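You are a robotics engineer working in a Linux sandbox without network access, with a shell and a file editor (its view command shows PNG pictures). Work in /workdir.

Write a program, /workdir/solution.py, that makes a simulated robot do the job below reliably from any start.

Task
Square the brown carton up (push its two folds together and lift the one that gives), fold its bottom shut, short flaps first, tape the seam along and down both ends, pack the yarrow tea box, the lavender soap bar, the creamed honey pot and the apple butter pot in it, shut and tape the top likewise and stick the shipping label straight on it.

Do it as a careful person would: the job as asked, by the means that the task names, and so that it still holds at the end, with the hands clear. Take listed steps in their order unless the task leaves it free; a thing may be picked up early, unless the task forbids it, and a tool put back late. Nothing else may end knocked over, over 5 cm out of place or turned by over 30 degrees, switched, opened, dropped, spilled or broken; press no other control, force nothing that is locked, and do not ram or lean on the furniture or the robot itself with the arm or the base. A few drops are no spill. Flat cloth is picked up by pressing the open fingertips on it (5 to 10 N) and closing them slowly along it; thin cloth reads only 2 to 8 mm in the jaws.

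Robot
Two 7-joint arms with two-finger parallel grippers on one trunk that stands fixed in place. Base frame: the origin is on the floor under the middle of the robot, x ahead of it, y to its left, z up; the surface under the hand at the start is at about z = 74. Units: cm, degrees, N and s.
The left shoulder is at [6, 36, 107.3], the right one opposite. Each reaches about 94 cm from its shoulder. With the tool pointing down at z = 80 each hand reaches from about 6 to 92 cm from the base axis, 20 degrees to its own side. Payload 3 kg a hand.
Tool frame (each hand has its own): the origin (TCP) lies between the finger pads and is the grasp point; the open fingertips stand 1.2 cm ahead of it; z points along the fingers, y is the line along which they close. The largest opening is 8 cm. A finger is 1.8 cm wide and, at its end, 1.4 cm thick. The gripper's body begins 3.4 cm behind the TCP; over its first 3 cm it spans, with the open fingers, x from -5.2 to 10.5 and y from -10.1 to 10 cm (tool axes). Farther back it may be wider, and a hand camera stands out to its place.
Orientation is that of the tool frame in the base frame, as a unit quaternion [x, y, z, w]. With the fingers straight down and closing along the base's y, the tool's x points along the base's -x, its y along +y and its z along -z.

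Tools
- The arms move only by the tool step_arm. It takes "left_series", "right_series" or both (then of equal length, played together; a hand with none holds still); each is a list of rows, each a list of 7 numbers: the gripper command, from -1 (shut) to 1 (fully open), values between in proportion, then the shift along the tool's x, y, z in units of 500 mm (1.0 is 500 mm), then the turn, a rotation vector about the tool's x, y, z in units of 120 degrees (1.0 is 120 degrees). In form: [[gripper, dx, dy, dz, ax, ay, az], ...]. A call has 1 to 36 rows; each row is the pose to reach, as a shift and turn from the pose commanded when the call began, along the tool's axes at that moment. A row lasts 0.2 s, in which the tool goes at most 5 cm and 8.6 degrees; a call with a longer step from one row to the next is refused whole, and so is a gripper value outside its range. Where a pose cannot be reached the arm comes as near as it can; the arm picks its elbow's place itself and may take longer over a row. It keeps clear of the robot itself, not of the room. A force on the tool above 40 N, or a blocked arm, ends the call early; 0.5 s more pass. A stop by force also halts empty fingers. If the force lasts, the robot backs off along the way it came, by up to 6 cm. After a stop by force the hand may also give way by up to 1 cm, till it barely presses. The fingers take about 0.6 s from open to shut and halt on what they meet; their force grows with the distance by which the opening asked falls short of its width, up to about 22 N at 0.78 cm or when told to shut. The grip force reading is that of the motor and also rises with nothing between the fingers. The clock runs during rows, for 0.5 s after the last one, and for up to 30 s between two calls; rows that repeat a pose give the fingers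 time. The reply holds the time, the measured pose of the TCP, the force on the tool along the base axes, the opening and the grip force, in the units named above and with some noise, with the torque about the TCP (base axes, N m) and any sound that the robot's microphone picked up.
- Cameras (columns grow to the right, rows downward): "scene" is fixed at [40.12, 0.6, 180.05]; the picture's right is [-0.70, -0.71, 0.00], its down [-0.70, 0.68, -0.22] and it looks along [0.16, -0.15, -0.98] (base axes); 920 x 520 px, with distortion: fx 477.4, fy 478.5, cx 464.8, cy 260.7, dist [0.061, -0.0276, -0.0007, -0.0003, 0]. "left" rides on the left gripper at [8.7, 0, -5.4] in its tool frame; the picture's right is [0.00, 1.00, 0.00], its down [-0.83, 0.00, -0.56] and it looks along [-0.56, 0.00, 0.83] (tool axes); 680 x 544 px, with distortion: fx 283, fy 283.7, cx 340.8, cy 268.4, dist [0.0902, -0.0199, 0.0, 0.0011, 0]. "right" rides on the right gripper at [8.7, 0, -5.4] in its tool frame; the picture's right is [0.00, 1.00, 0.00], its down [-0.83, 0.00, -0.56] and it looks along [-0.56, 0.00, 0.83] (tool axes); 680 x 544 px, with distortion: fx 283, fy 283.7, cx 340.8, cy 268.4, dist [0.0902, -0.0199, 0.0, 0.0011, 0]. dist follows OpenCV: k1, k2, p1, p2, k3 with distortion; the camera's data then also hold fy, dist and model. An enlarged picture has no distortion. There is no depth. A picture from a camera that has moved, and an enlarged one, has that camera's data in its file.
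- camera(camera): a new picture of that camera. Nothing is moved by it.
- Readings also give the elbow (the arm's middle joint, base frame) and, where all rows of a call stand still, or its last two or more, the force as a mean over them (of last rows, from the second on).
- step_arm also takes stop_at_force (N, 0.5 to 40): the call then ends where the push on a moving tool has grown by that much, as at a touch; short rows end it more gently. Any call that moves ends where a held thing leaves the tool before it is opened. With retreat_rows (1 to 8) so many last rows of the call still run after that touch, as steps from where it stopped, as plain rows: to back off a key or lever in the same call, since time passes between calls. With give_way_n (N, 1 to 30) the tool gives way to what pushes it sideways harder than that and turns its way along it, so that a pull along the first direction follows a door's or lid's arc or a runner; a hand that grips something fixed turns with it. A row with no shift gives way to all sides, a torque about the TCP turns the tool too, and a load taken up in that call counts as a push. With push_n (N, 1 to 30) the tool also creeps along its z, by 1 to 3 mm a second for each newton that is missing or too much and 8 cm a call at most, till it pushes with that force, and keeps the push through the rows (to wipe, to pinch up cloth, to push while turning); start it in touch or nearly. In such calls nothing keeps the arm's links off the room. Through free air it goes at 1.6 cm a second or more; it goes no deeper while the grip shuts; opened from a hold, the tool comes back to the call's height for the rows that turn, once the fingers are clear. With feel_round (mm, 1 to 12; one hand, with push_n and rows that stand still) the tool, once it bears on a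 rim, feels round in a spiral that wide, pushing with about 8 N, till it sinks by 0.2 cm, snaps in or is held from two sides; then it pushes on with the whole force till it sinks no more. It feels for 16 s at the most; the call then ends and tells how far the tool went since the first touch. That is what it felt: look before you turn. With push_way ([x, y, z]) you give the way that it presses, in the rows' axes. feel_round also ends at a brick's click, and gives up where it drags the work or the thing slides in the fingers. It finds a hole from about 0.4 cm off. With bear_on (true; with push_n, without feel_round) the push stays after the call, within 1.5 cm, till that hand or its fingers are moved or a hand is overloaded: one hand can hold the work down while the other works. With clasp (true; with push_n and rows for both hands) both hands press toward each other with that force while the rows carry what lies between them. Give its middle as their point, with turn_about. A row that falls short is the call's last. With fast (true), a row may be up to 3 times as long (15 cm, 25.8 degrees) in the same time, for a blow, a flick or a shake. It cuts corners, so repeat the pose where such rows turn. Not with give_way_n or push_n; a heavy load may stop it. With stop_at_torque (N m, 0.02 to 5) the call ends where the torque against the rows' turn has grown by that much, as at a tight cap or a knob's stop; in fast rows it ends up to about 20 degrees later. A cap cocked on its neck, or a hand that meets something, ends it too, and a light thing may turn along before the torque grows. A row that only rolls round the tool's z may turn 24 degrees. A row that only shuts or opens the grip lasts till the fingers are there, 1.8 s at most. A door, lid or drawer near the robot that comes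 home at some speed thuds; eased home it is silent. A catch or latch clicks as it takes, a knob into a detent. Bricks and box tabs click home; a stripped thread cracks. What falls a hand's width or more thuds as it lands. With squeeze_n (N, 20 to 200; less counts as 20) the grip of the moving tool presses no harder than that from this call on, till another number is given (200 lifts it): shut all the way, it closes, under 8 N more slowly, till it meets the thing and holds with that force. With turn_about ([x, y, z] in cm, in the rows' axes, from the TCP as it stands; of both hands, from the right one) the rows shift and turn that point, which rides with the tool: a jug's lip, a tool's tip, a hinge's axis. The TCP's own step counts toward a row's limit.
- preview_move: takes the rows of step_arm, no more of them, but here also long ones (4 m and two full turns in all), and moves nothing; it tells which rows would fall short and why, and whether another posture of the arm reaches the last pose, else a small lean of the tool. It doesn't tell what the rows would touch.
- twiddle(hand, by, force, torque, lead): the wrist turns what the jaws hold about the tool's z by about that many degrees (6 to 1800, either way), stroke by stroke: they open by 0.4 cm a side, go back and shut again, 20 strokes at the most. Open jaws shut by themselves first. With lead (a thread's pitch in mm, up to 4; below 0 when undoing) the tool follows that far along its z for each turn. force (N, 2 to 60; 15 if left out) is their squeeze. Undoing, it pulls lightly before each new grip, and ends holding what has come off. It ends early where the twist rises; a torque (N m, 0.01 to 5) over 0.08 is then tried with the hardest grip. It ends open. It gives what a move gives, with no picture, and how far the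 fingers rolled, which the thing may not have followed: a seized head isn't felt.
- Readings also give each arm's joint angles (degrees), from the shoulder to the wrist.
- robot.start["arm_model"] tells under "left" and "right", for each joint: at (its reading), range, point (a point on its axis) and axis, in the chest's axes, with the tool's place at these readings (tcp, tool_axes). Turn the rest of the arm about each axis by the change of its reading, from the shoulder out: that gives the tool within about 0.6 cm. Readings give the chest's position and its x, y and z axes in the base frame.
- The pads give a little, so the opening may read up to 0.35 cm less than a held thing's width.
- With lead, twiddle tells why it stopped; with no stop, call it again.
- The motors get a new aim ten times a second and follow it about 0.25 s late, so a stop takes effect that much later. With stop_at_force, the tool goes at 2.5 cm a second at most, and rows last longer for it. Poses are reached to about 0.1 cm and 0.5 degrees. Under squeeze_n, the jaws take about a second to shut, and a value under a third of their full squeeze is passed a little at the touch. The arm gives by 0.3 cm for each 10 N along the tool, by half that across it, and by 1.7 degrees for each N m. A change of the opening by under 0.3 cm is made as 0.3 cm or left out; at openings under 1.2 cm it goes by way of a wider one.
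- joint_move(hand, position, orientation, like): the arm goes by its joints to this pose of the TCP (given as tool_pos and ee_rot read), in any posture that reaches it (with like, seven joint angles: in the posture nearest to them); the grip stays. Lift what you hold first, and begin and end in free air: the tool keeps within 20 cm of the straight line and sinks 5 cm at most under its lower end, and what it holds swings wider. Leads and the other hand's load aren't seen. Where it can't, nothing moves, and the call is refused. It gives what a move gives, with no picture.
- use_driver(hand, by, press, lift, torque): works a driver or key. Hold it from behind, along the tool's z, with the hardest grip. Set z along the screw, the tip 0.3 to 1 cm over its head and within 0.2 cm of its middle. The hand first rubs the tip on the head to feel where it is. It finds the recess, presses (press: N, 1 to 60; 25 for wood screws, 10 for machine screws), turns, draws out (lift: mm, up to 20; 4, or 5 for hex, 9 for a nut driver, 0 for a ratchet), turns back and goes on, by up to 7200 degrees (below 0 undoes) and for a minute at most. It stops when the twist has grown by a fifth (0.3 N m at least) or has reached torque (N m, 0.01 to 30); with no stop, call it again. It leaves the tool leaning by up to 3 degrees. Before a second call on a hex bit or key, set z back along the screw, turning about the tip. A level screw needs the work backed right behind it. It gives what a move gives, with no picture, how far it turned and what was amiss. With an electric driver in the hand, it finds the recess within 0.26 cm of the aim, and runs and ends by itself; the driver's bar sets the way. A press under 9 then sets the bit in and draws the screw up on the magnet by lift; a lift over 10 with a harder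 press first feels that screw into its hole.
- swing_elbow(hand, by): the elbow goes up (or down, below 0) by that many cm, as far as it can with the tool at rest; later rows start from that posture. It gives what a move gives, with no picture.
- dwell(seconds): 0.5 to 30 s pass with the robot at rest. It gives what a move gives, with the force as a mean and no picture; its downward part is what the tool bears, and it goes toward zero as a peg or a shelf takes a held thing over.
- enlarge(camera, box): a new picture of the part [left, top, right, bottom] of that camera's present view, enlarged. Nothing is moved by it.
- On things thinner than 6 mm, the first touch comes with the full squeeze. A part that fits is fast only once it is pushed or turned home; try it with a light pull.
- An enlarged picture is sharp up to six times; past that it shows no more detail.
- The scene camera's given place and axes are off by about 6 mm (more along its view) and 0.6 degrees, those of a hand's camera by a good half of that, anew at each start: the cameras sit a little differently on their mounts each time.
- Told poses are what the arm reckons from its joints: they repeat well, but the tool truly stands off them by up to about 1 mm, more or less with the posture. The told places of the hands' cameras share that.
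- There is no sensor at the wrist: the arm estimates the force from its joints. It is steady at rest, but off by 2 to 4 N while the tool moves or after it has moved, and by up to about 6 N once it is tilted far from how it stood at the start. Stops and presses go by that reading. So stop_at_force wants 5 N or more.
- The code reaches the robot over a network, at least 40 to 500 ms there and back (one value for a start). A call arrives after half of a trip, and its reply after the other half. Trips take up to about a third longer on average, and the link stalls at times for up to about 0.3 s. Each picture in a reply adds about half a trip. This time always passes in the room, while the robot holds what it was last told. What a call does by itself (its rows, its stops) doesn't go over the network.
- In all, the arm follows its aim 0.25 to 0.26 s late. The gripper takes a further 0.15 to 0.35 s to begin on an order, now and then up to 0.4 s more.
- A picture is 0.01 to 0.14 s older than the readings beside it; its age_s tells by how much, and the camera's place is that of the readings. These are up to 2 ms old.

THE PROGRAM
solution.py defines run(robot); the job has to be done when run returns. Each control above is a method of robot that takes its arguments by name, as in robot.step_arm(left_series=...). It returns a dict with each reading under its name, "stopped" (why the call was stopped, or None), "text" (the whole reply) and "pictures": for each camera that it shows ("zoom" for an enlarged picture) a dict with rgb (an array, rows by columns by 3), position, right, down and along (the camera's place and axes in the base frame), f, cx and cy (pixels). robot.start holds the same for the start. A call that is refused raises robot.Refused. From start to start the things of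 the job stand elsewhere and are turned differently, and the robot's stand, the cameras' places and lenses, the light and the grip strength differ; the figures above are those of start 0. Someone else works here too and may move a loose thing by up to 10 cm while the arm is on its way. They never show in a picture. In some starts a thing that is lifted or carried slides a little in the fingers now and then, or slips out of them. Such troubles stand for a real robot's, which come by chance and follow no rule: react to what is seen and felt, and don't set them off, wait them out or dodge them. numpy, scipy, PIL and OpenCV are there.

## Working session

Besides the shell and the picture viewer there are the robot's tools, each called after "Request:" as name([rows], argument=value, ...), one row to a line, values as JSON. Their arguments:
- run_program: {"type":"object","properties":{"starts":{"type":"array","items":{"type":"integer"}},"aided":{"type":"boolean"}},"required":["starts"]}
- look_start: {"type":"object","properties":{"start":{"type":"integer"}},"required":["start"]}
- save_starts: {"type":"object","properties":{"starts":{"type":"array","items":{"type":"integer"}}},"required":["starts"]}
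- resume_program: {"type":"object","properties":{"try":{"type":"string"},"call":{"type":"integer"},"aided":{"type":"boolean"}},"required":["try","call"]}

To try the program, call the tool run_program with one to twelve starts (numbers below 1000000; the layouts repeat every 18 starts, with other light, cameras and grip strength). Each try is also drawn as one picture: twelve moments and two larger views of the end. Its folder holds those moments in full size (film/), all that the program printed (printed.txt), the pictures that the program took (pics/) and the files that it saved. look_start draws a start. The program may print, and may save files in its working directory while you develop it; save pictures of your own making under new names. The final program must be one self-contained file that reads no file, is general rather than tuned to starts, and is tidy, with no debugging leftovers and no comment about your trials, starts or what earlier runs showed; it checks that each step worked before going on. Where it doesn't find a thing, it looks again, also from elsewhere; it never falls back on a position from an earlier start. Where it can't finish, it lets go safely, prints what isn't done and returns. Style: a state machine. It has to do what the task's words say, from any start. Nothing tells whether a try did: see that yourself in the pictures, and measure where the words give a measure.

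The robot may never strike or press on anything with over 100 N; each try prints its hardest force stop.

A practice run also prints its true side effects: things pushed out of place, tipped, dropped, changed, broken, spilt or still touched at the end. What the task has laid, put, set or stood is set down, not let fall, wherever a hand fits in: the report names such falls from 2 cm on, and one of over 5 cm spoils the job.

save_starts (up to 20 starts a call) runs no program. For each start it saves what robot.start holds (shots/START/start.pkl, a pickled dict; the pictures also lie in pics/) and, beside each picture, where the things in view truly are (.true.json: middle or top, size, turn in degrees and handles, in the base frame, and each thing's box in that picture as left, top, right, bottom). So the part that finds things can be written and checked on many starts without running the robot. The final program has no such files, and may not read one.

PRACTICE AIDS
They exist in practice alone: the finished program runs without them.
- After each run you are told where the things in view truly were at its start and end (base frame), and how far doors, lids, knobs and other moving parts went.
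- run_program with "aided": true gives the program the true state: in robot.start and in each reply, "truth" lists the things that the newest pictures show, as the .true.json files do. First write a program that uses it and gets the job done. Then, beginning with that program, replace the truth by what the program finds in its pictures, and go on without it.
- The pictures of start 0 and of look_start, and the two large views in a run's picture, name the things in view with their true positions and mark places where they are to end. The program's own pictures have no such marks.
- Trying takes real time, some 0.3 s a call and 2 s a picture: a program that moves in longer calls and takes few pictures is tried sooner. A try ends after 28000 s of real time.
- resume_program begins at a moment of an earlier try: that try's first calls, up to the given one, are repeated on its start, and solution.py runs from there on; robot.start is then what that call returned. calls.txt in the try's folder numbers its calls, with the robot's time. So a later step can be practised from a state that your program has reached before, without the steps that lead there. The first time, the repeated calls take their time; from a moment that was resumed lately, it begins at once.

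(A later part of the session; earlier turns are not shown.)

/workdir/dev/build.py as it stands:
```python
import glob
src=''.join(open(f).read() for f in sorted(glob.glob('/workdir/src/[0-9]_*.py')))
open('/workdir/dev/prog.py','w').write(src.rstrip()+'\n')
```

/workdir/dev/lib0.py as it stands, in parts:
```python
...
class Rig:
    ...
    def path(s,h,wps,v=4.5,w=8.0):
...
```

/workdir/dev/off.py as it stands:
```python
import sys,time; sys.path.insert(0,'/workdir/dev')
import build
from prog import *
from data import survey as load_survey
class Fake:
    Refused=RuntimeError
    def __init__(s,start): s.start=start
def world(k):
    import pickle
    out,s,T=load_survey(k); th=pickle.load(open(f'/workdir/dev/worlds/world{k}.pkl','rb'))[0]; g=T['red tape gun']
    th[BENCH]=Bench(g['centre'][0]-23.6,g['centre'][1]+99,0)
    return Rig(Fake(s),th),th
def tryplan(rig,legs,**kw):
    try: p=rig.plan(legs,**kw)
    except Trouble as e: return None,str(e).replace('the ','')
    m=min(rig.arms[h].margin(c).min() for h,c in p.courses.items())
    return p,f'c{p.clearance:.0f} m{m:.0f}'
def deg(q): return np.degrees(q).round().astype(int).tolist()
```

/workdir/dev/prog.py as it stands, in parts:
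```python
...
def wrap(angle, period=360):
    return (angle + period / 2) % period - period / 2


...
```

```bash
cd /workdir; sed -n 260,500p src/6_job.py; cat dev/dry.py; cat dev/wrap.py
```

```text
        self.rig.trail = []
        self.rig.perform(*leave)

    def plan_carry(self, name, goal, yaw, goal_yaw, height):
        good = self.things[name]
        reach, lift, lower, leave = carry(good, goal, yaw, goal_yaw, height)
        self.rig.check(reach + lift, jaws_for(good), [name])
        return self.rig.plan(reach + lift + lower + leave, jaws_for(good), [name] + [CARTON] * (goal.foot > TABLE))

    def carry_good(self, name, goal_for, yaw, goal_yaw, height):
        """Takes the good, sees how it sits in the fingers, sets it down at its goal and finds it there."""
        good, planned = self.things[name], goal_for()
        reach, lift, lower, _ = carry(good, planned, yaw, goal_yaw, height)
        self.take(LEFT, reach, good.kind.size[1], squeeze_n=20)
        self.rig.perform(*lift)
        shift = self.rig.aim[LEFT].p - lower[-1].poses[LEFT][-1].p
        self.things[name] = nominal = HeldGood(*(planned.place + shift)[:2], planned.yaw, name, planned.foot + shift[2] - 0.15)
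        try:
            views = self.look(*[CARTON] * (planned.foot > TABLE))
        finally:
            self.things[name] = good
        held, goal = locate(nominal, views, [], (3, 3), 10 * (not good.kind.round)) or nominal, goal_for()
        aim = goal.put(goal.place + nominal.place - held.place, yaw=goal.yaw + nominal.yaw - held.yaw,
                       foot=goal.foot + nominal.foot - held.foot)
        _, _, lower, leave = carry(good, aim, yaw, goal_yaw, height)
        self.set_down(LEFT, lower, jaws_for(good), leave)
        self.things[name] = goal
        self.look(name)

    def free_places(self, good):
        """Places on the bench where the good is clear of the work and of the other things, the best first."""
        bench, places, needed = self.things[BENCH], [], np.vstack([self.keep_out, self.needed])
        others = [block for name, thing in self.things.items() if name not in (good.name, BENCH) for block in thing.blocks()]
        for x, y in product(np.arange(bench.x + 5, 80, 2), np.arange(-10, bench.y - 5, 2)):
            place = good.put((x, y))
            near, out = room(place.balls(), others), room(needed, place.blocks())
            if near > 1.2 and out > 1.2 and not place.is_near(good, 3, 90):
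                places.append((0.08 * np.linalg.norm(place.place - good.place) - min(near, 5) - 0.5 * min(out, 4), place))
        return (place for _, place in sorted(places, key=lambda entry: entry[0]) if self.is_handy(place))

    def slide_free(self, name):
        """Slides a good that the hand cannot take to where it can."""
        good = self.things[name]

        def plan_for(option):
            goal, hand, roll, yaw = option
            return self.rig.plan(slide(good, goal, hand, yaw, roll), OPEN if roll else SHUT, [name])

        def options():
            for far, bearing in product((4, 7, 10, 14, 18), (180, 160, 200, 135, 225, 90, 270)):
                goal = good.put(good.place + far * heading(bearing))
                if goal.x > self.things[BENCH].x + 6 and goal.y < self.things[BENCH].y - 6:
                    try:
                        self.check_way(name, np.vstack([where.balls() for where in good.way_to(goal)]))
                        self.plan_take(goal.toward(good, 1.5 / far))
                    except Trouble:
                        continue
                    yield from ((goal, LEFT, 0, yaw) for yaw in range(-180, 91, 30))
                    yield from ((goal, RIGHT, roll, yaw) for roll, yaw in ((12, 110), (-12, -70)))

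        (goal, hand, roll, yaw), plan = cheapest(options(), plan_for)
        self.approach(plan, {hand: OPEN if roll else SHUT}, name)
        self.rig.perform(*slide(self.things[name], goal, hand, yaw, roll))
        self.rig.trail, self.things[name] = [], goal
        self.rig.grip({hand: OPEN})
        self.look(name)

    def can_take(self, name):
        """Whether the hand gets at the good, or would once another good is out of its way."""
        try:
            return bool(self.plan_take(self.things[name]))
        except Trouble as trouble:
            if isinstance(trouble, Blocked) and trouble.name in KINDS:
                raise
            return False

    # ---- states

    def survey(self):
        self.things.update(survey(self.views_all_round(), self.mounts))
        for name in (BENCH, CARTON, GUN, FEEDER, *KINDS):
            if name not in self.things:
                raise Lost(f"the {name} is not in sight")
        self.choose_sites()

    def lay_out(self):
        self.work(lambda: [drag_flat(self.carton, self.flat_site, lean) for lean in (5, -3, -10)])

    def make_room(self):
        name, good = self.in_way, self.things[self.in_way]
        if not self.can_take(name):
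            return self.slide_free(name)
        options = ((goal, yaw) for goal in self.free_places(good) for yaw in grasp_yaws(good))
        (goal, yaw), plan = cheapest(options, lambda option: self.plan_carry(name, option[0], option[1], option[1], 9), 6)
        self.approach(plan, {LEFT: jaws_for(good)}, name)
        self.carry_good(name, lambda: goal, yaw, yaw, 9)
        return None

    def open_up(self):
        self.work(lambda: [push_folds(self.carton, 0.15 * self.attempt)])

    def square(self):
        ways = (11, 8, 5, 2) if self.carton.corner < 45 else (0,)
        self.work(lambda: [square_up(self.carton, along, 10 + 6 * self.attempt) for along in ways])

    def stand(self):
        self.work(lambda: [stand_up(self.carton, replace(self.fold_site, yaw=yaw)) for yaw in (72, 80, 90)])

    def spread(self):
        self.work(lambda: [spread_long_flaps(self.carton, self.fold_site)])

    def fold_short(self):
        self.work(lambda: [fold_short_flaps(self.carton, 8 + 7 * self.attempt)])

    def fold_long(self):
        self.work(lambda: [fold_long_flaps(self.carton, self.tape_site, 18 + 4 * self.attempt)])

    def tape(self):
        self.approach(self.plan_move(whole_taping(self.carton, self.things[GUN])), {LEFT: OPEN, RIGHT: 4.4}, GUN, CARTON)
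        reach, lift, lower, leave = fetch_gun(self.things[GUN])
        self.take(RIGHT, reach, 2.2, squeeze_n=20)
        gun = self.things.pop(GUN)
        try:
            self.rig.perform(*lift)
            self.rig.grip({RIGHT: SHUT}, squeeze_n=200)
            self.rig.load[RIGHT] = (GUN_BALLS,)
            self.run_tape()
            self.set_down(RIGHT, lower, 4.4, leave)
        finally:
            self.things[GUN] = gun
        return self.inspect

    def run_tape(self):
        self.rig.perform(*tape_seam(self.carton).hover)
        self.look(CARTON)
        taping = tape_seam(self.carton)
        self.carton_guesses = [replace(self.carton, sealed=False, **LONG_AJAR), replace(self.carton, sealed=True, **ALL_SHUT)]
        self.rig.perform(*taping.far_half)
        self.rig.grip({LEFT: 4})
        self.rig.perform(*taping.near_half)
        self.rig.sounds = ""
        for cut in taping.cuts:
            if "snap" not in self.rig.sounds:
                self.rig.perform(cut)
        self.rig.perform(*taping.leave)

    def inspect(self):
        """Looks at the tape from both ends of the carton."""
        self.rig.come_free()
        views = []
        for end in (1, -1):
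            self.rig.begin(cheapest(HANDS, lambda hand: self.rig.plan(watch_end(self.carton, hand, end), OPEN, []))[1])
            views += self.views()
        self.find_carton(views)
        if self.carton.sealed and tape_shows(self.carton, views):
            self.taped.append(self.carton.stance)

    def turn(self):
        self.work(lambda: [turn_over(self.carton, replace(self.tape_site, yaw=yaw)) for yaw in (20, 12)])

    def place_for(self, name):
        kind, carton = KINDS[name], self.carton
        foot = self.packed[kind.rests_on].top if kind.rests_on else TABLE + CARD
        return Good(*carton.at(0, kind.aside, 0)[:2], carton.yaw + 90, name, foot)

    def pack(self):
        name = list(KINDS)[len(self.packed)]
        if not self.can_take(name):
            return self.slide_free(name)
        goal_yaw = self.carton.yaw - 270
        yaw, plan = cheapest(grasp_yaws(self.things[name]), lambda yaw: self.plan_carry(name, self.place_for(name), yaw, goal_yaw, 23), 12)
        self.approach(plan, {LEFT: jaws_for(self.things[name])}, name)
        self.carry_good(name, lambda: self.place_for(name), yaw, goal_yaw, 23)
        self.packed[name] = self.things.pop(name)
        return None

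    def stick(self):
        (reach, peel), (lay, leave) = peel_label(self.things[FEEDER]), lay_label(self.carton)
        self.approach(self.rig.plan(reach + peel + lay + leave, 2.7, [FEEDER, CARTON]), {LEFT: 2.7}, FEEDER)
        reach, peel = peel_label(self.things[FEEDER])
        self.rig.perform(*reach)
        self.rig.grip({LEFT: SHUT}, squeeze_n=200)
        self.rig.perform(*peel)
        feeder = self.things[FEEDER]
        if is_there(Label(feeder.x, feeder.y, feeder.yaw), self.views(), [], 0.5):
            raise Trouble("the label is still on its feeder")
        self.rig.perform(*lay_label(self.carton)[0][:1])
        self.look(CARTON)
        lay, leave = lay_label(self.carton)
        self.rig.perform(*lay[1:])
        self.rig.grip({LEFT: 1.0})
        self.rig.trail, self.label = [], Label(*self.carton.at(0, LABEL_ASIDE, 0)[:2], self.carton.yaw, self.carton.lid + 0.05)
        self.rig.perform(*leave)

    def press(self):
        def find_label():
            seen = locate(self.label, self.look(CARTON), [], (6, 6))
            if not seen:
                raise Lost("the label is not on the carton")
            return seen

        self.rig.grip({LEFT: OPEN})
        self.rig.begin(self.rig.plan(press_label(self.label), SHUT, [CARTON]))
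        self.label = find_label()
        self.rig.grip({LEFT: SHUT})
        self.rig.perform(*press_label(self.label))
        self.rig.grip({LEFT: OPEN})
        self.rig.trail = []
        self.label, self.pressed = find_label(), True

    def recover(self):
        """Frees the hands, and looks for the loose things from several sides: near their last places, then all over."""
        self.rig.come_free()
        views = self.views_all_round()
        self.find_carton(views)
        for name in [name for name in (GUN, *KINDS) if name in self.things]:
            others = shapes_of(self.things, [name])
            seen = locate(self.things[name], views, others) or search_bench(name, self.things[BENCH], views, others)
            if not seen:
                raise Lost(f"the {name} is not in sight")
            self.things[name] = seen

    def finish(self):
        self.rig.come_free()
        self.rig.rest()
        self.finished = True
        return self.finish


def run(robot):
    Job(robot).run()
# kinematic dry run of the whole job on the fitted worlds
import sys,time,pickle; sys.path.insert(0,'/workdir/dev')
from off import *
import prog
class Sim:
    Refused=RuntimeError
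    def __init__(s,start):
        s.start=start; s.r=dict(start); s.n=0; s.t=0; s.notes=[]
        rig=Rig(s,{}); s.arms=rig.arms; s.q={h:rig.posture(h) for h in HANDS}; s.aim={h:rig.pose(h) for h in HANDS}; s.w={h:8. for h in HANDS}
    def reply(s,stopped=None):
        r={'stopped':stopped,'text':''}; s.n+=1; s.t+=.7
        for h in HANDS:
            r[h+'_tool_pos']=s.aim[h].p; r[h+'_ee_rot']=Rotation.from_matrix(s.aim[h].R).as_quat(); r[h+'_joint angles']=np.degrees(s.q[h]); r[h+'_width']=s.w[h]; r[h+'_ft_force']=[0,0,0]
        return r
    def step_arm(s,**k):
        for h in HANDS:
            a=s.aim[h]; rows=k.get(h+'_series',[]); assert len(rows)<=36; last=a
            for r in rows:
                p=Pose(a.p+a.R@np.array(r[1:4])*50,a.R@Rotation.from_rotvec(np.array(r[4:])*120,degrees=True).as_matrix())
                assert np.linalg.norm(p.p-last.p)<5 and np.linalg.norm(last.turn_to(p))<8.6; last=p
                s.arms[h].low[3]=.5; q,ok=s.arms[h].solve(p,s.q[h][None],8)
                if not ok[0]: return s.reply('out of reach '+h)
                s.q[h]=q[0]; s.aim[h]=p; w=(r[0]+1)*4; s.w[h]=w if w>0 else s.held
        s.t+=.2*max(len(k.get(h+'_series',[])) for h in HANDS)
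        return s.reply()
    def dwell(s,seconds): s.t+=seconds; return s.reply()
    def joint_move(s,hand,position,orientation,like):
        s.q[hand]=np.radians(like); s.aim[hand]=s.arms[hand].pose(s.q[hand]); s.t+=2; return s.reply()
class Dry(Job):
    def views(s): return []
    def find_carton(s,v): s.things[CARTON]=(s.carton_guesses or [s.carton])[-1]; s.carton_guesses=[]
    def look(s,*n,**k): s.looks+=1; return []
    def take(s,hand,reach,width,**o): s.robot.held=width; return Job.take(s,hand,reach,width,**o)
    def approach(s,plan,*a): s.log[-1]+=f' c{plan.clearance:.0f}m{plan.margin:.0f}'; return Job.approach(s,plan,*a)
    def slide_free(s,n): s.log[-1]+=' SLIDE '+n[:4]; return Job.slide_free(s,n)
    def carry_good(s,n,*a): s.log[-1]+=' '+n[:4]; return Job.carry_good(s,n,*a)
    def state_after(s,t,st):
        s.log[-1]+=f' !{t}'.replace('the ',''); n=Job.state_after(s,t,st); s.log.append(n.__name__); return n
    def next_state(s):
        st=Job.next_state(s); s.log.append(st.__name__[:9].replace('fold_','')); return st
prog.print=lambda *a:None
prog.locate=lambda g,*a,**k:g; prog.tape_shows=lambda *a:True; prog.is_there=lambda *a:False
import re
def brief(L):
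    L=[l for l in L if not re.fullmatch(r'(lay_out|open_up|square|stand|spread|shor|long|tape|turn|stick|pack)? ?(c[2-9]m(1[2-9]|[2-9].)|c1.m..)?( ....)?|press|finish',l)]
    return ','.join(L)[:420]
for k in map(int,sys.argv[1:]):
    rig,th=world(k); sim=Sim(rig.robot.start); sim.held=0; prog.survey=lambda v,m:dict(th); j=Dry(sim); j.log=['']; j.looks=0; t0=time.time()
    j.run(); print(k,f'{time.time()-t0:.0f}s calls {sim.n} looks {j.looks} T{sim.t:.0f}',[(round(c.x),c.y,c.yaw) for c in (j.flat_site,j.fold_site,j.tape_site) if c],'OK' if not j.not_done() else 'FAIL',brief(j.log),flush=True)
import sys,time,pickle,os,json; sys.path.insert(0,'/workdir/dev')
import prog
from prog import *
def true_carton(T,g):
    walls=[np.array(t['centre']) for n,t in T.items() if n=='brown carton' or (n.startswith('brown carton') and n.endswith('wall'))]
    flaps=[t for n,t in T.items() if n.endswith('flap')]
    if len(walls)+len(flaps)<3: return None
    def parts(c):
        B=replace(c,sealed=False).blocks(); return np.array([b.centre for b in B[::3]]),np.array([b.centre-b.axes[:,1]*FLAP/2-b.axes[:,2]*CARD/2 for i,b in enumerate(B) if i%3])
    def mk(v): return replace(g,x=v[0],y=v[1],yaw=v[2],corner=v[3])
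    def res(v):
        W,H=parts(mk(v)); near=lambda P,p:(P-p)[np.linalg.norm(P-p,axis=1).argmin()]
        return np.concatenate([near(W,w) for w in walls]+[near(H,np.array(f['pivot'])) for f in flaps]+[[.001*(v[3]-g.corner)]])
    corners=[g.corner]+([T[n]['now'] for n in('brown carton right wall',) if n in T] if g.stance==LYING else [])
    r=min((least_squares(res,[g.x+dx,g.y+dy,g.yaw,c]) for c in corners for dx,dy in((0,0),(6,0),(-6,0),(0,6),(0,-6))),key=lambda r:r.cost)
    if np.sqrt(2*r.cost/(len(walls)+len(flaps)))>.7: return None
    c=mk(r.x); H=parts(c)[1]
    if g.stance!=LYING:
        for f in flaps:
            i=np.linalg.norm(H-f['pivot'],axis=1).argmin()
            if i%2==0: c=replace(c,**{('right','far','left','near')[i//2]:f['now']})
    return c
def true_thing(n,T,g):
    if n==CARTON: return true_carton(T,g)
    t=T.get({GUN:'red tape gun',FEEDER:'shipping label'}.get(n,n))
    if t is None: return None
    y=t['yaw']+90*(n==FEEDER)
    if n in KINDS: return replace(g,x=t['centre'][0],y=t['centre'][1],yaw=g.yaw if KINDS[n].round else g.yaw+wrap(y-g.yaw,180),foot=t['foot_top_z'][0])
    return replace(g,x=t['centre'][0],y=t['centre'][1],yaw=y)
def short(t):
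    if t is None: return '-'
    return ' '.join(f'{getattr(t,n):.{1 if n in("x","y","yaw","foot") else 0}f}' for n in tuple(t.FITTED+t.ANGLES)+(('foot',) if type(t) is Good else ()))
class Spy:
    def __init__(s,robot,log): s.r=robot; s.log=log; s.n=0; s.start=robot.start; s.Refused=robot.Refused; s.pics=[]; s.T={}; s.t=0
    def __getattr__(s,name):
        f=getattr(s.r,name)
        def g(**k):
            s.n+=1; r=f(**k); s.t=r.get('t',s.t)
            if name=='camera':
                s.pics.append((k['camera'],dict(r['pictures'][k['camera']]))); s.T.update({t['name']:t for t in r.get('truth',[])})
            else:
                F=' '.join(f"{h[0]}F{np.round(r[h+'_ft_force']).astype(int).tolist()} w{r[h+'_width']:.2f}" for h in HANDS)
                heard=' '.join(l for l in r['text'].splitlines() if 'heard' in l)
                s.log(f"    #{s.n} t{s.t:.0f} {name} {''.join(h[0]+str(len(k.get(h+'_series',[]))) for h in HANDS if h+'_series' in k)}{k.get('hand','')} {F} {r['stopped'] or ''} {heard}"+(' REACH' if 'out of reach' in r['text'] else ''))
            return r
        return g
KEEP=('things','mounts','flat_site','fold_site','tape_site','packed','taped','label','in_way','pressed','carton_guesses','keep_out','needed')
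class Dev(Job):
    HELP=False
    def views(s):
        s.robot.pics=[]; s.robot.T={}; v=Job.views(s); s.nl+=1
        pics=[(h,{**p,'rgb':cv2.imencode('.png',p['rgb'])[1]}) for h,p in s.robot.pics]
        s.rec=dict(pics=pics,T=dict(s.robot.T),balls=np.vstack([p for h in HANDS for p in s.rig.balls(h)]),things=dict(s.things),mounts={h:m.copy() for h,m in s.mounts.items()},state=s.now,call=s.robot.n)
        pickle.dump(s.rec,open(f'look_{s.nl:03d}.pkl','wb')); return v
    def look(s,*names,**kw):
        before=dict(s.things); t0=time.time(); lost=None; v=None
        try: v=Job.look(s,*names,**kw)
        except Lost as e: lost=e
        for n in s.things:
            if n in names or s.things[n]!=before[n]:
                tr=true_thing(n,s.robot.T,before[n]); seen=s.things[n]
                bad=tr is not None and (lost is not None or not seen.is_near(tr,.7,3) or any(abs(getattr(seen,a)-getattr(tr,a))>6 for a in seen.FITTED[3:]+seen.ANGLES))
                s.log(f"  look {s.nl} {n[:6]} seen {short(seen)} | true {short(tr)} | {time.time()-t0:.0f}s"+(' LOST' if lost else '')+(' BAD' if bad else ''))
                if bad and s.HELP: s.things[n]=tr; lost=None
        if lost: raise lost
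        return v or []
    def find_carton(s,v):
        g=(s.carton_guesses or [s.carton])[-1]
        try: Job.find_carton(s,v); g=s.carton
        finally: s.log(f"  find {s.nl} carton {s.carton.stance} sealed {s.carton.sealed} seen {short(s.carton)} | true {short(true_thing(CARTON,s.robot.T,g))}")
    def approach(s,plan,*a):
        s.log(f'  plan c{plan.clearance:.1f} m{plan.margin:.0f}'); return Job.approach(s,plan,*a)
def run(robot,HELP=False,resume=None,stop_at=None):
    f=open('log.txt','w')
    def log(x): f.write(x+'\n'); f.flush()
    spy=Spy(robot,log); j=Dev(spy) if not resume else None
    if resume:
        st=pickle.load(open(resume,'rb')); spy.start={**st['start'],**st['reading']}; j=Dev(spy); spy.n=st['n']
        j.things.update(st['things'])
        for k in KEEP[1:]: setattr(j,k,st[k])
        j.rig.aim,j.rig.opening=st['aim'],st['opening']
    j.log=log; j.nl=0; j.HELP=HELP; j.now=''; t0=time.time()
    def wrap_state(name):
        fn=getattr(j,name)
        def g():
            j.now=name; log(f'{name} call {spy.n} t{spy.t:.0f} real {time.time()-t0:.0f}')
            if stop_at and stop_at(name,j): j.finished=True; return g
            keep=lambda d:{k:v for k,v in d.items() if k not in('pictures','truth')}
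            pickle.dump({**{k:getattr(j,k) for k in KEEP},'start':keep(spy.start),'reading':keep(j.rig.reading),'aim':j.rig.aim,'opening':j.rig.opening,'n':spy.n},open(f'state_{spy.n}.pkl','wb'))
            if name=='survey' and resume: return None
            try: return fn()
            except Trouble as e: log(f'  !! {type(e).__name__}: {e}'); raise
        g.__name__=name; setattr(j,name,g)
    for name in 'survey lay_out make_room open_up square stand spread fold_short fold_long tape turn pack stick press finish recover inspect'.split(): wrap_state(name)
    j.run(); log(f'end call {spy.n} t{spy.t:.0f} real {time.time()-t0:.0f}')
```

```bash
cd /workdir; python3 dev/build.py; cat > solution.py <<'EOF'
import sys; sys.path.insert(0,'/workdir/dev')
import wrap
def run(robot): wrap.run(robot,HELP=False)
EOF
cp solution.py dev/stub.py; nproc; cat dev/par.sh; cat dev/plot.py | head -40; cat dev/off.py
```

```text
2
#!/bin/bash
# usage: par.sh script "args1" "args2"
export OMP_NUM_THREADS=1 OPENBLAS_NUM_THREADS=1; cd /workdir; python3 dev/build.py
python3 $1 $2 > /tmp/a.txt 2>&1 & sleep 2; python3 $1 $3 > /tmp/b.txt 2>&1; wait; cat /tmp/a.txt /tmp/b.txt
from off import *
def plot(th,extra=(),title=''):
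    S=4; im=np.full((340,500,3),255,np.uint8); px=lambda P:np.c_[(42-P[:,1])*S,(108-P[:,0])*S].astype(np.int32)
    b=th[BENCH]; cv2.polylines(im,[px(np.array([[b.x,b.y],[b.x,b.y-140],[b.x+55,b.y-140],[b.x+55,b.y]]))],True,(0,0,200))
    for h in(36,-36): cv2.circle(im,tuple(px(np.array([[6,h]]))[0].tolist()),85*S,(200,200,200))
    col={TEA:(0,160,0),SOAP:(200,0,160),HONEY:(0,200,230),APPLE:(0,0,255),CARTON:(60,110,170)}
    for n,t in list(th.items())+[('x',e) for e in extra]:
        if n==BENCH: continue
        for bl in t.blocks(): cv2.polylines(im,[cv2.convexHull(px(bl.edges()[0]))],True,col.get(n,(255,120,0) if n=='x' else (80,80,80)),1)
    cv2.putText(im,title+f' x0={b.x:.0f} yl={b.y:.0f}',(5,335),0,.6,(0,0,0),1); return im
if __name__=='__main__':
    ims=[plot(world(k)[1],title=str(k)) for k in map(int,sys.argv[1:])]
    while len(ims)%3: ims.append(ims[0]*0)
    cv2.imwrite('m0.jpg',np.vstack([np.hstack(ims[i:i+3]) for i in range(0,len(ims),3)]))
import sys,time; sys.path.insert(0,'/workdir/dev')
import build
from prog import *
from data import survey as load_survey
class Fake:
    Refused=RuntimeError
    def __init__(s,start): s.start=start
def world(k):
    import pickle
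    out,s,T=load_survey(k); th=pickle.load(open(f'/workdir/dev/worlds/world{k}.pkl','rb'))[0]; g=T['red tape gun']
    th[BENCH]=Bench(g['centre'][0]-23.6,g['centre'][1]+99,0)
    return Rig(Fake(s),th),th
def tryplan(rig,legs,**kw):
    try: p=rig.plan(legs,**kw)
    except Trouble as e: return None,str(e).replace('the ','')
    m=min(rig.arms[h].margin(c).min() for h,c in p.courses.items())
    return p,f'c{p.clearance:.0f} m{m:.0f}'
def deg(q): return np.degrees(q).round().astype(int).tolist()
```

Request:
run_program(starts=[47,49,55,61], aided=true)

```text
start 47: the program ran to its end; ended at 791 s after 240 calls; force stops 0; side effects: none; picture: runs/055_start47/film.png
truly, at the start (base frame, cm): brown carton middle [58.7, -9.7, 74.2], turned -85.0 degrees; yarrow tea box middle [61.8, 33.3, 75.8], turned 178.0 degrees; brown carton inside top [54.3, -10.1, 82.8], turned -85.0 degrees; lavender soap bar middle [71.1, 12.4, 75.3], turned 124.0 degrees; creamed honey pot middle [52.0, 14.6, 76.0], turned 72.0 degrees; apple butter pot middle [50.4, 30.9, 76.0], turned 98.0 degrees; shipping label middle [85.3, 16.8, 81.5], turned -74.0 degrees; brown carton back top flap middle [69.4, -25.9, 75.2], turned to 0.0 degrees (shut 90.0, open 0.0); brown carton back wall middle [60.1, -26.7, 75.2], turned to 178.0 degrees (shut 90.0, open 0.0); brown carton back bottom flap middle [50.7, -27.4, 75.2], turned to 0.0 degrees (shut 90.0, open 0.0); brown carton front top flap middle [68.1, -9.0, 74.2], turned to 0.0 degrees (shut 90.0, open 0.0); brown carton left top flap middle [67.4, -5.5, 74.9], turned to 0.0 degrees (shut 90.0, open 0.0); brown carton left wall middle [58.4, -6.2, 74.9], turned to 2.0 degrees (shut 90.0, open 0.0); carton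 leaflet middle [92.3, -14.6, 87.3], turned -84.0 degrees; brown carton front bottom flap middle [49.4, -10.5, 74.2], turned to 0.0 degrees (shut 90.0, open 0.0); brown carton left bottom flap middle [49.5, -7.0, 74.9], turned to 0.0 degrees (shut 90.0, open 0.0)
truly, at the end (base frame, cm): brown carton middle [52.1, -14.0, 87.6], turned -157.0 degrees; yarrow tea box middle [61.8, 33.3, 75.8], turned 178.0 degrees; brown carton inside top [55.4, -22.0, 92.1], turned -157.0 degrees; lavender soap bar middle [67.1, 12.4, 75.3], turned 124.0 degrees; creamed honey pot middle [52.0, 14.6, 76.0], turned 72.0 degrees; apple butter pot middle [50.4, 30.9, 76.0], turned 98.0 degrees; shipping label middle [85.3, 16.8, 81.5], turned -74.0 degrees; brown carton back bottom flap middle [56.6, -26.3, 92.7], turned to 90.2 degrees (shut 90.0, open 0.0); brown carton back wall middle [58.2, -30.3, 87.6], turned to 91.9 degrees (shut 90.0, open 0.0); brown carton right bottom flap middle [47.9, -25.3, 92.2], turned to 92.3 degrees (shut 90.0, open 0.0); brown carton right wall middle [43.9, -26.8, 87.6], turned to 88.1 degrees (shut 90.0, open 0.0); red tape gun middle [65.5, -54.2, 76.9], turned 12.0 degrees; brown carton front bottom flap middle [53.7, -18.0, 92.7], turned to 90.3 degrees (shut 90.0, open 0.0); brown carton left bottom flap middle [62.4, -19.0, 92.3], turned to 90.0 degrees (shut 90.0, open 0.0); brown carton back top flap middle [58.2, -30.2, 78.3], turned to 1.1 degrees (shut 90.0, open 0.0); brown carton right top flap middle [43.9, -26.8, 78.7], turned to -0.0 degrees (shut 90.0, open 0.0)
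truly, parts that move: brown carton back top flap turns from 90 (shut) to 0 (open) degrees: 0 at the start, 0 to 1.3 on the way, 1.1 at the end; brown carton back wall turns from 90 (shut) to 0 (open) degrees: 178 at the start, 45 to 178 on the way, 91.9 at the end; brown carton back bottom flap turns from 90 (shut) to 0 (open) degrees: 0 at the start, -122.6 to 90.3 on the way, 90.2 at the end; brown carton front top flap turns from 90 (shut) to 0 (open) degrees: 0 at the start, -0.3 to 1.7 on the way, 1.5 at the end; brown carton left top flap turns from 90 (shut) to 0 (open) degrees: 0 at the start, 0 to 0 on the way, -0 at the end; brown carton left wall turns from 90 (shut) to 0 (open) degrees: 2 at the start, 2 to 135 on the way, 88.1 at the end; brown carton front bottom flap turns from 90 (shut) to 0 (open) degrees: 0 at the start, -122.8 to 90.3 on the way, 90.3 at the end; brown carton left bottom flap turns from 90 (shut) to 0 (open) degrees: 0 at the start, 0 to 148.4 on the way, 90 at the end
Not done: shutting and taping its bottom
Not done: packing the yarrow tea box
Not done: packing the lavender soap bar
Not done: packing the creamed honey pot
Not done: packing the apple butter pot
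Not done: shutting and taping its top
Not done: sticking the label on straight

start 49: the program ran to its end; ended at 1117 s after 402 calls; force stops 0; side effects: none; picture: runs/055_start49/film.png
truly, at the start (base frame, cm): brown carton middle [59.0, -11.0, 74.2], turned -104.0 degrees; yarrow tea box middle [61.0, 12.0, 75.8], turned 104.0 degrees; brown carton inside top [54.6, -10.0, 82.8], turned -104.0 degrees; lavender soap bar middle [61.5, 25.7, 75.3], turned 85.0 degrees; creamed honey pot middle [46.9, 29.4, 76.0], turned 174.0 degrees; apple butter pot middle [47.5, 10.1, 76.0], turned 73.0 degrees; shipping label middle [73.0, 18.0, 81.5], turned -90.0 degrees; brown carton back top flap middle [64.1, -29.7, 75.2], turned to 0.0 degrees (shut 90.0, open 0.0); brown carton front top flap middle [68.1, -13.2, 74.2], turned to 0.0 degrees (shut 90.0, open 0.0); brown carton back wall middle [55.0, -27.5, 75.2], turned to 178.0 degrees (shut 90.0, open 0.0); brown carton left top flap middle [68.5, -9.7, 74.9], turned to 0.0 degrees (shut 90.0, open 0.0); brown carton left wall middle [59.8, -7.6, 74.9], turned to 2.0 degrees (shut 90.0, open 0.0); brown carton back bottom flap middle [45.9, -25.4, 75.2], turned to 0.0 degrees (shut 90.0, open 0.0); label feeder middle [75.6, 18.0, 77.7], turned -90.0 degrees; brown carton front bottom flap middle [49.8, -8.8, 74.2], turned to 0.0 degrees (shut 90.0, open 0.0); brown carton left bottom flap middle [51.0, -5.5, 74.9], turned to 0.0 degrees (shut 90.0, open 0.0)
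truly, at the end (base frame, cm): brown carton middle [57.3, -12.9, 79.2], turned 22.0 degrees; shipping label middle [60.4, -16.1, 84.5], turned -68.0 degrees; red tape gun middle [53.6, -65.7, 76.9], turned -9.0 degrees; brown carton back top flap middle [62.6, -24.9, 84.3], turned to 90.0 degrees (shut 90.0, open 0.0); brown carton left top flap middle [53.4, -23.7, 83.9], turned to 90.0 degrees (shut 90.0, open 0.0); label feeder middle [75.6, 18.0, 77.7], turned -90.0 degrees; brown carton back wall middle [64.2, -28.9, 79.2], turned to 91.8 degrees (shut 90.0, open 0.0); brown carton left wall middle [49.4, -25.5, 79.2], turned to 88.2 degrees (shut 90.0, open 0.0)
truly, parts that move: brown carton back top flap turns from 90 (shut) to 0 (open) degrees: 0 at the start, -115.8 to 90.3 on the way, 90 at the end; brown carton front top flap turns from 90 (shut) to 0 (open) degrees: 0 at the start, -118.7 to 90.3 on the way, 90.2 at the end; brown carton back wall turns from 90 (shut) to 0 (open) degrees: 178 at the start, 45 to 178 on the way, 91.8 at the end; brown carton left top flap turns from 90 (shut) to 0 (open) degrees: 0 at the start, -1.4 to 148.4 on the way, 90 at the end; brown carton left wall turns from 90 (shut) to 0 (open) degrees: 2 at the start, 2 to 135 on the way, 88.2 at the end; brown carton back bottom flap turns from 90 (shut) to 0 (open) degrees: 0 at the start, -123.5 to 90.3 on the way, 90 at the end; brown carton front bottom flap turns from 90 (shut) to 0 (open) degrees: 0 at the start, -118.8 to 90.3 on the way, 90 at the end; brown carton left bottom flap turns from 90 (shut) to 0 (open) degrees: 0 at the start, 0 to 147.5 on the way, 89.7 at the end
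tape: a thing has slipped out of the fingers
pack: a thing has slipped out of the fingers

start 55: the program ran to its end; ended at 1134 s after 439 calls; force stops 0; side effects: none; picture: runs/055_start55/film.png
truly, at the start (base frame, cm): brown carton middle [51.5, -18.8, 74.2], turned -82.0 degrees; yarrow tea box middle [70.3, -6.6, 75.8], turned 137.0 degrees; brown carton inside top [47.1, -19.4, 82.8], turned -82.0 degrees; lavender soap bar middle [57.5, 16.4, 75.3], turned -48.0 degrees; creamed honey pot middle [46.9, 6.4, 76.0], turned -151.0 degrees; apple butter pot middle [44.4, 19.4, 76.0], turned -18.0 degrees; shipping label middle [74.9, 18.7, 81.5], turned -59.0 degrees; brown carton back top flap middle [63.3, -34.2, 75.2], turned to 0.0 degrees (shut 90.0, open 0.0); brown carton back wall middle [54.0, -35.6, 75.2], turned to 178.0 degrees (shut 90.0, open 0.0); brown carton front top flap middle [60.8, -17.4, 74.2], turned to 0.0 degrees (shut 90.0, open 0.0); brown carton left top flap middle [59.9, -14.0, 74.9], turned to 0.0 degrees (shut 90.0, open 0.0); brown carton left wall middle [51.0, -15.3, 74.9], turned to 2.0 degrees (shut 90.0, open 0.0); brown carton back bottom flap middle [44.7, -37.0, 75.2], turned to 0.0 degrees (shut 90.0, open 0.0); brown carton front bottom flap middle [42.2, -20.2, 74.2], turned to 0.0 degrees (shut 90.0, open 0.0); brown carton left bottom flap middle [42.1, -16.6, 74.9], turned to 0.0 degrees (shut 90.0, open 0.0); carton leaflet middle [91.0, -26.4, 87.3], turned -93.0 degrees
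truly, at the end (base frame, cm): brown carton middle [54.0, -12.9, 79.2], turned 21.0 degrees; shipping label middle [74.9, 18.7, 81.5], turned -59.0 degrees; red tape gun middle [61.7, -65.0, 78.6], turned 24.0 degrees; brown carton back top flap middle [58.6, -25.1, 84.3], turned to 90.1 degrees (shut 90.0, open 0.0); brown carton left top flap middle [49.7, -23.8, 83.9], turned to 90.8 degrees (shut 90.0, open 0.0); brown carton back wall middle [60.1, -29.1, 79.2], turned to 90.2 degrees (shut 90.0, open 0.0); label feeder middle [77.1, 20.0, 77.7], turned -59.0 degrees; brown carton left wall middle [45.7, -25.3, 79.2], turned to 89.8 degrees (shut 90.0, open 0.0)
truly, parts that move: brown carton back top flap turns from 90 (shut) to 0 (open) degrees: 0 at the start, -119.6 to 90.3 on the way, 90.1 at the end; brown carton back wall turns from 90 (shut) to 0 (open) degrees: 178 at the start, 45 to 178 on the way, 90.2 at the end; brown carton front top flap turns from 90 (shut) to 0 (open) degrees: 0 at the start, -121.3 to 90.3 on the way, 90.3 at the end; brown carton left top flap turns from 90 (shut) to 0 (open) degrees: 0 at the start, 0 to 150.4 on the way, 90.8 at the end; brown carton left wall turns from 90 (shut) to 0 (open) degrees: 2 at the start, 2 to 135 on the way, 89.8 at the end; brown carton back bottom flap turns from 90 (shut) to 0 (open) degrees: 0 at the start, -116.3 to 90.3 on the way, 90 at the end; brown carton front bottom flap turns from 90 (shut) to 0 (open) degrees: 0 at the start, -119.5 to 90.3 on the way, 90 at the end; brown carton left bottom flap turns from 90 (shut) to 0 (open) degrees: 0 at the start, 0 to 147.7 on the way, 89.7 at the end
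lay_out: the yarrow tea box is in the way
pack: the fingers came down on something
tape: a thing has slipped out of the fingers
recover: the tape gun is not in sight
recover: the tape gun is not in sight
recover: the tape gun is not in sight
recover: the tape gun is not in sight
recover: the tape gun is not in sight
recover: the tape gun is not in sight
recover: the tape gun is not in sight
recover: the tape gun is not in sight
recover: the tape gun is not in sight
recover: the tape gun is not in sight
recover: the tape gun is not in sight
recover: the tape gun is not in sight
Not done: shutting and taping its top
Not done: sticking the label on straight

start 61: the program ran to its end; ended at 452 s after 127 calls; force stops 0; side effects: none; picture: runs/055_start61/film.png
truly, at the start (base frame, cm): brown carton middle [61.9, -14.5, 74.2], turned -79.0 degrees; yarrow tea box middle [61.1, 4.5, 75.8], turned -18.0 degrees; brown carton inside top [57.5, -15.4, 82.8], turned -79.0 degrees; lavender soap bar middle [54.3, 19.5, 75.3], turned -151.0 degrees; creamed honey pot middle [50.4, 9.7, 76.0], turned 20.0 degrees; apple butter pot middle [72.5, 7.0, 76.0], turned -38.0 degrees; shipping label middle [82.2, 20.4, 81.5], turned -97.0 degrees; brown carton back wall middle [65.2, -31.2, 75.2], turned to 178.0 degrees (shut 90.0, open 0.0); brown carton back bottom flap middle [56.0, -33.0, 75.2], turned to 0.0 degrees (shut 90.0, open 0.0); brown carton left wall middle [61.2, -11.0, 74.9], turned to 2.0 degrees (shut 90.0, open 0.0); brown carton front bottom flap middle [52.7, -16.3, 74.2], turned to 0.0 degrees (shut 90.0, open 0.0); brown carton left bottom flap middle [52.4, -12.8, 74.9], turned to 0.0 degrees (shut 90.0, open 0.0);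 brown carton back top flap middle [74.4, -29.3, 75.2], turned to 0.0 degrees (shut 90.0, open 0.0); brown carton front top flap middle [71.1, -12.7, 74.2], turned to 0.0 degrees (shut 90.0, open 0.0); brown carton left top flap middle [70.0, -9.3, 74.9], turned to 0.0 degrees (shut 90.0, open 0.0); label feeder middle [84.8, 20.1, 77.7], turned -97.0 degrees
truly, at the end (base frame, cm): brown carton middle [50.9, -14.1, 87.6], turned -160.0 degrees; yarrow tea box middle [68.7, 18.0, 75.8], turned -19.0 degrees; lavender soap bar middle [54.3, 19.5, 75.3], turned -151.0 degrees; creamed honey pot middle [50.4, 9.7, 76.0], turned 20.0 degrees; apple butter pot middle [72.5, 7.0, 76.0], turned -38.0 degrees; shipping label middle [82.2, 20.4, 81.5], turned -97.0 degrees; brown carton back bottom flap middle [55.3, -27.8, 95.9], turned to 43.1 degrees (shut 90.0, open 0.0); brown carton back wall middle [56.3, -30.6, 87.6], turned to 92.0 degrees (shut 90.0, open 0.0); brown carton right bottom flap middle [46.3, -25.2, 92.3], turned to 90.7 degrees (shut 90.0, open 0.0); brown carton right wall middle [42.2, -26.6, 87.6], turned to 88.0 degrees (shut 90.0, open 0.0); brown carton left bottom flap middle [61.0, -19.5, 92.4], turned to 88.7 degrees (shut 90.0, open 0.0); brown carton front bottom flap middle [51.9, -16.9, 95.8], turned to 43.6 degrees (shut 90.0, open 0.0); red tape gun middle [65.4, -59.6, 76.9], turned 10.0 degrees; brown carton back top flap middle [56.3, -30.6, 78.3], turned to 0.8 degrees (shut 90.0, open 0.0); brown carton left wall middle [65.1, -18.2, 87.6], turned to 88.0 degrees (shut 90.0, open 0.0); brown carton right top flap middle [42.2, -26.5, 78.7], turned to 0.0 degrees (shut 90.0, open 0.0)
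truly, parts that move: brown carton back wall turns from 90 (shut) to 0 (open) degrees: 178 at the start, 45 to 178 on the way, 92 at the end; brown carton back bottom flap turns from 90 (shut) to 0 (open) degrees: 0 at the start, -118 to 90.3 on the way, 43.1 at the end; brown carton left wall turns from 90 (shut) to 0 (open) degrees: 2 at the start, 2 to 135 on the way, 88 at the end; brown carton front bottom flap turns from 90 (shut) to 0 (open) degrees: 0 at the start, -116.6 to 90.3 on the way, 43.6 at the end; brown carton left bottom flap turns from 90 (shut) to 0 (open) degrees: 0 at the start, 0 to 146.6 on the way, 88.7 at the end; brown carton back top flap turns from 90 (shut) to 0 (open) degrees: 0 at the start, -0.3 to 1 on the way, 0.8 at the end; brown carton front top flap turns from 90 (shut) to 0 (open) degrees: 0 at the start, 0 to 1.3 on the way, 1.3 at the end; brown carton left top flap turns from 90 (shut) to 0 (open) degrees: 0 at the start, 0 to 0 on the way, -0 at the end
Not done: shutting and taping its bottom
Not done: packing the yarrow tea box
Not done: packing the lavender soap bar
Not done: packing the creamed honey pot
Not done: packing the apple butter pot
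Not done: shutting and taping its top
Not done: sticking the label on straight
```

```bash
cd /workdir; for s in 47 61; do echo == $s; grep -v '^    #' runs/055_start$s/log.txt | cut -c1-150 | head -70; done
```

```text
== 47
survey call 0 t0 real 0
make_room call 8 t11 real 120
  plan c13.5 m50
  look 3 lavend seen 71.2 12.4 -56.1 74.0 | true 71.1 12.4 -56.0 74.0 | 4s
  look 4 lavend seen 67.2 12.4 -56.2 74.0 | true 67.1 12.4 -56.0 74.0 | 4s
open_up call 17 t55 real 163
  plan c10.6 m46
  look 5 carton seen 58.8 -9.8 -85.4 2 | true 58.7 -9.7 -85.4 2 | 5s
  look 6 carton seen 58.8 -9.4 -85.4 13 | true 58.7 -9.4 -85.4 13 | 6s
square call 26 t79 real 206
  plan c5.5 m41
  look 7 carton seen 58.8 -9.4 -85.3 13 | true 58.7 -9.4 -85.4 13 | 6s
  look 8 carton seen 59.5 -15.4 -85.2 94 | true 59.3 -15.3 -85.4 94 | 5s
stand call 37 t125 real 278
  plan c7.2 m33
  look 9 carton seen 59.2 -14.5 -85.6 91 | true 59.3 -15.3 -85.4 94 | 7s BAD
  look 10 carton seen 53.8 -20.9 72.1 89 -3 0 -0 1 | true 53.8 -21.1 72.0 90 0 -0 0 -0 | 5s
spread call 47 t156 real 333
  plan c5.2 m33
  look 11 carton seen 53.8 -21.0 72.2 90 -0 1 0 0 | true 53.8 -21.1 72.1 90 0 -0 0 -0 | 6s
  look 12 carton seen 53.7 -20.9 69.3 90 -72 0 -72 -0 | true 53.8 -20.9 69.2 90 -72 -0 -72 -0 | 8s
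fold_short call 59 t189 real 384
  plan c5.1 m26
  look 13 carton seen 53.8 -20.8 69.3 90 -69 0 -69 0 | true 53.8 -20.9 69.2 90 -72 -0 -72 -0 | 6s
  look 14 carton seen 53.8 -20.8 69.7 89 -69 90 -69 93 | true 53.8 -20.8 69.8 89 -72 90 -72 93 | 8s
fold_long call 69 t223 real 441
  plan c1.4 m33
  look 15 carton seen 53.8 -20.9 69.5 89 -71 86 -71 94 | true 53.8 -20.8 69.8 89 -72 90 -72 93 | 5s
  look 16 carton seen 54.4 -22.0 19.5 88 41 81 42 89 | true 54.4 -21.9 19.4 89 41 90 41 92 | 7s BAD
tape call 79 t269 real 512
  plan c3.2 m12
  look 17 tape g seen 65.7 -54.4 10.6 | true 65.4 -54.6 10.0 | 6s
  look 17 carton seen 54.3 -21.9 19.6 88 42 81 41 94 | true 54.4 -22.0 19.4 89 41 90 41 92 | 6s BAD
  look 18 carton seen 54.3 -21.9 19.6 88 42 81 41 94 | true 54.4 -22.0 19.4 89 41 90 41 92 | 6s BAD
inspect call 107 t372 real 723
  find 20 carton bottom up sealed False seen 54.6 -22.0 19.9 89 103 99 103 114 | true 54.6 -22.1 20.4 88 90 90 90 92
tape call 121 t397 real 773
  plan c3.2 m12
  look 21 carton seen 54.5 -22.0 20.5 88 84 95 92 150 | true 54.6 -22.1 20.5 88 90 90 90 92 | 6s BAD
  look 21 tape g seen 65.7 -54.3 11.0 | true 65.4 -54.5 11.0 | 6s
  look 22 carton seen 54.6 -22.0 20.6 88 87 93 90 153 | true 54.6 -22.1 20.4 88 90 90 90 92 | 7s BAD
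inspect call 147 t500 real 985
  find 24 carton bottom up sealed False seen 54.9 -22.0 20.9 89 103 104 104 119 | true 54.8 -22.1 21.4 89 90 90 90 92
tape call 160 t524 real 1038
  plan c3.2 m13
  look 25 carton seen 54.8 -22.0 21.5 88 75 101 93 151 | true 54.9 -22.1 21.4 88 90 90 90 92 | 6s BAD
  look 25 tape g seen 65.7 -54.2 11.6 | true 65.3 -54.3 11.0 | 6s
  look 26 carton seen 54.8 -22.0 21.5 88 76 97 91 151 | true 54.8 -22.1 21.4 88 90 90 90 92 | 6s BAD
inspect call 186 t628 real 1233
  find 28 carton bottom up sealed False seen 55.0 -22.1 21.4 89 103 113 104 122 | true 54.9 -22.2 21.7 88 90 90 90 92
tape call 199 t652 real 1281
  plan c3.2 m14
  look 29 carton seen 54.9 -22.1 21.8 88 92 108 89 151 | true 55.0 -22.2 21.7 88 90 90 90 92 | 6s BAD
  look 29 tape g seen 65.8 -54.1 12.4 | true 65.4 -54.3 12.0 | 6s
  look 30 carton seen 54.9 -22.1 22.0 88 91 106 88 149 | true 54.9 -22.1 21.7 88 90 90 90 92 | 7s BAD
inspect call 225 t752 real 1479
  find 32 carton bottom up sealed False seen 55.2 -22.1 22.2 89 104 117 104 124 | true 55.1 -22.2 22.4 88 90 90 90 92
finish call 238 t777 real 1524
end call 240 t791 real 1540
== 61
survey call 0 t0 real 0
lay_out call 8 t11 real 129
  plan c11.1 m35
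  look 3 carton seen 61.9 -14.5 -78.6 2 | true 61.9 -14.5 -78.8 3 | 5s
  look 4 carton seen 63.2 -15.9 -90.5 2 | true 63.1 -15.9 -90.7 3 | 6s
make_room call 16 t55 real 176
  plan c17.4 m53
  look 5 yarrow seen 61.2 4.5 -18.3 74.0 | true 61.1 4.5 -18.0 74.0 | 4s
  look 7 yarrow seen 68.8 18.0 -19.0 74.0 | true 68.7 18.0 -19.0 74.0 | 5s
open_up call 33 t86 real 229
  plan c11.8 m48
  look 8 carton seen 63.2 -15.9 -90.5 2 | true 63.1 -15.9 -90.6 2 | 6s
  look 9 carton seen 63.1 -15.6 -90.3 14 | true 63.0 -15.5 -90.5 14 | 6s
square call 42 t112 real 274
  plan c6.5 m40
  look 10 carton seen 63.1 -15.6 -90.4 14 | true 63.0 -15.5 -90.5 14 | 6s
  look 11 carton seen 63.1 -18.7 -90.1 94 | true 62.9 -18.6 -90.2 94 | 5s
stand call 53 t158 real 343
  plan c7.4 m21
  look 12 carton seen 63.1 -18.2 -88.9 92 | true 62.9 -18.6 -90.2 94 | 7s
  look 13 carton seen 54.1 -21.1 70.9 90 -2 -0 -1 0 | true 54.0 -21.0 71.6 90 0 -0 0 0 | 6s
spread call 63 t191 real 404
  plan c5.3 m34
  look 14 carton seen 54.0 -21.0 71.4 90 -0 0 0 -0 | true 54.0 -21.0 71.6 90 0 -0 0 0 | 6s
  look 15 carton seen 54.0 -21.1 61.3 93 -70 -0 -69 -0 | true 54.0 -21.1 61.3 93 -70 -0 -69 0 | 7s
fold_short call 75 t223 real 457
  plan c5.2 m22
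  look 16 carton seen 54.1 -21.1 61.2 93 -65 1 -65 1 | true 54.0 -21.1 61.3 93 -70 -0 -69 0 | 6s
  look 17 carton seen 54.1 -21.0 61.1 90 -65 89 -64 91 | true 54.0 -21.0 60.8 90 -69 89 -68 91 | 7s
fold_long call 85 t257 real 513
  plan c1.6 m31
  look 18 carton seen 54.1 -21.0 61.2 90 -67 86 -67 92 | true 54.0 -21.0 60.8 90 -69 89 -68 91 | 6s
  look 19 carton seen 53.6 -22.2 20.1 89 42 82 44 88 | true 53.5 -22.2 20.2 89 43 89 44 91 | 8s BAD
fold_long call 95 t304 real 591
  plan c1.6 m34
  look 20 carton seen 53.6 -22.2 20.0 89 42 84 44 86 | true 53.5 -22.2 20.2 89 43 89 44 91 | 6s
  look 21 carton seen 53.6 -22.3 20.0 89 43 83 44 87 | true 53.5 -22.3 19.9 88 43 89 44 91 | 6s
fold_long call 104 t346 real 656
  plan c1.4 m33
  look 22 carton seen 53.6 -22.3 20.0 89 42 83 44 91 | true 53.5 -22.4 19.9 88 43 89 44 91 | 5s
  look 23 carton seen 53.7 -22.4 20.1 89 43 83 44 91 | true 53.7 -22.4 20.2 88 43 89 44 91 | 5s
fold_long call 113 t391 real 737
  plan c1.6 m33
  look 24 carton seen 53.7 -22.4 20.1 89 42 84 44 88 | true 53.6 -22.4 20.2 88 43 89 44 91 | 5s
  look 25 carton seen 53.7 -22.4 20.1 89 43 83 44 86 | true 53.6 -22.4 20.0 88 43 89 44 91 | 6s
finish call 122 t439 real 817
end call 127 t452 real 831
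```

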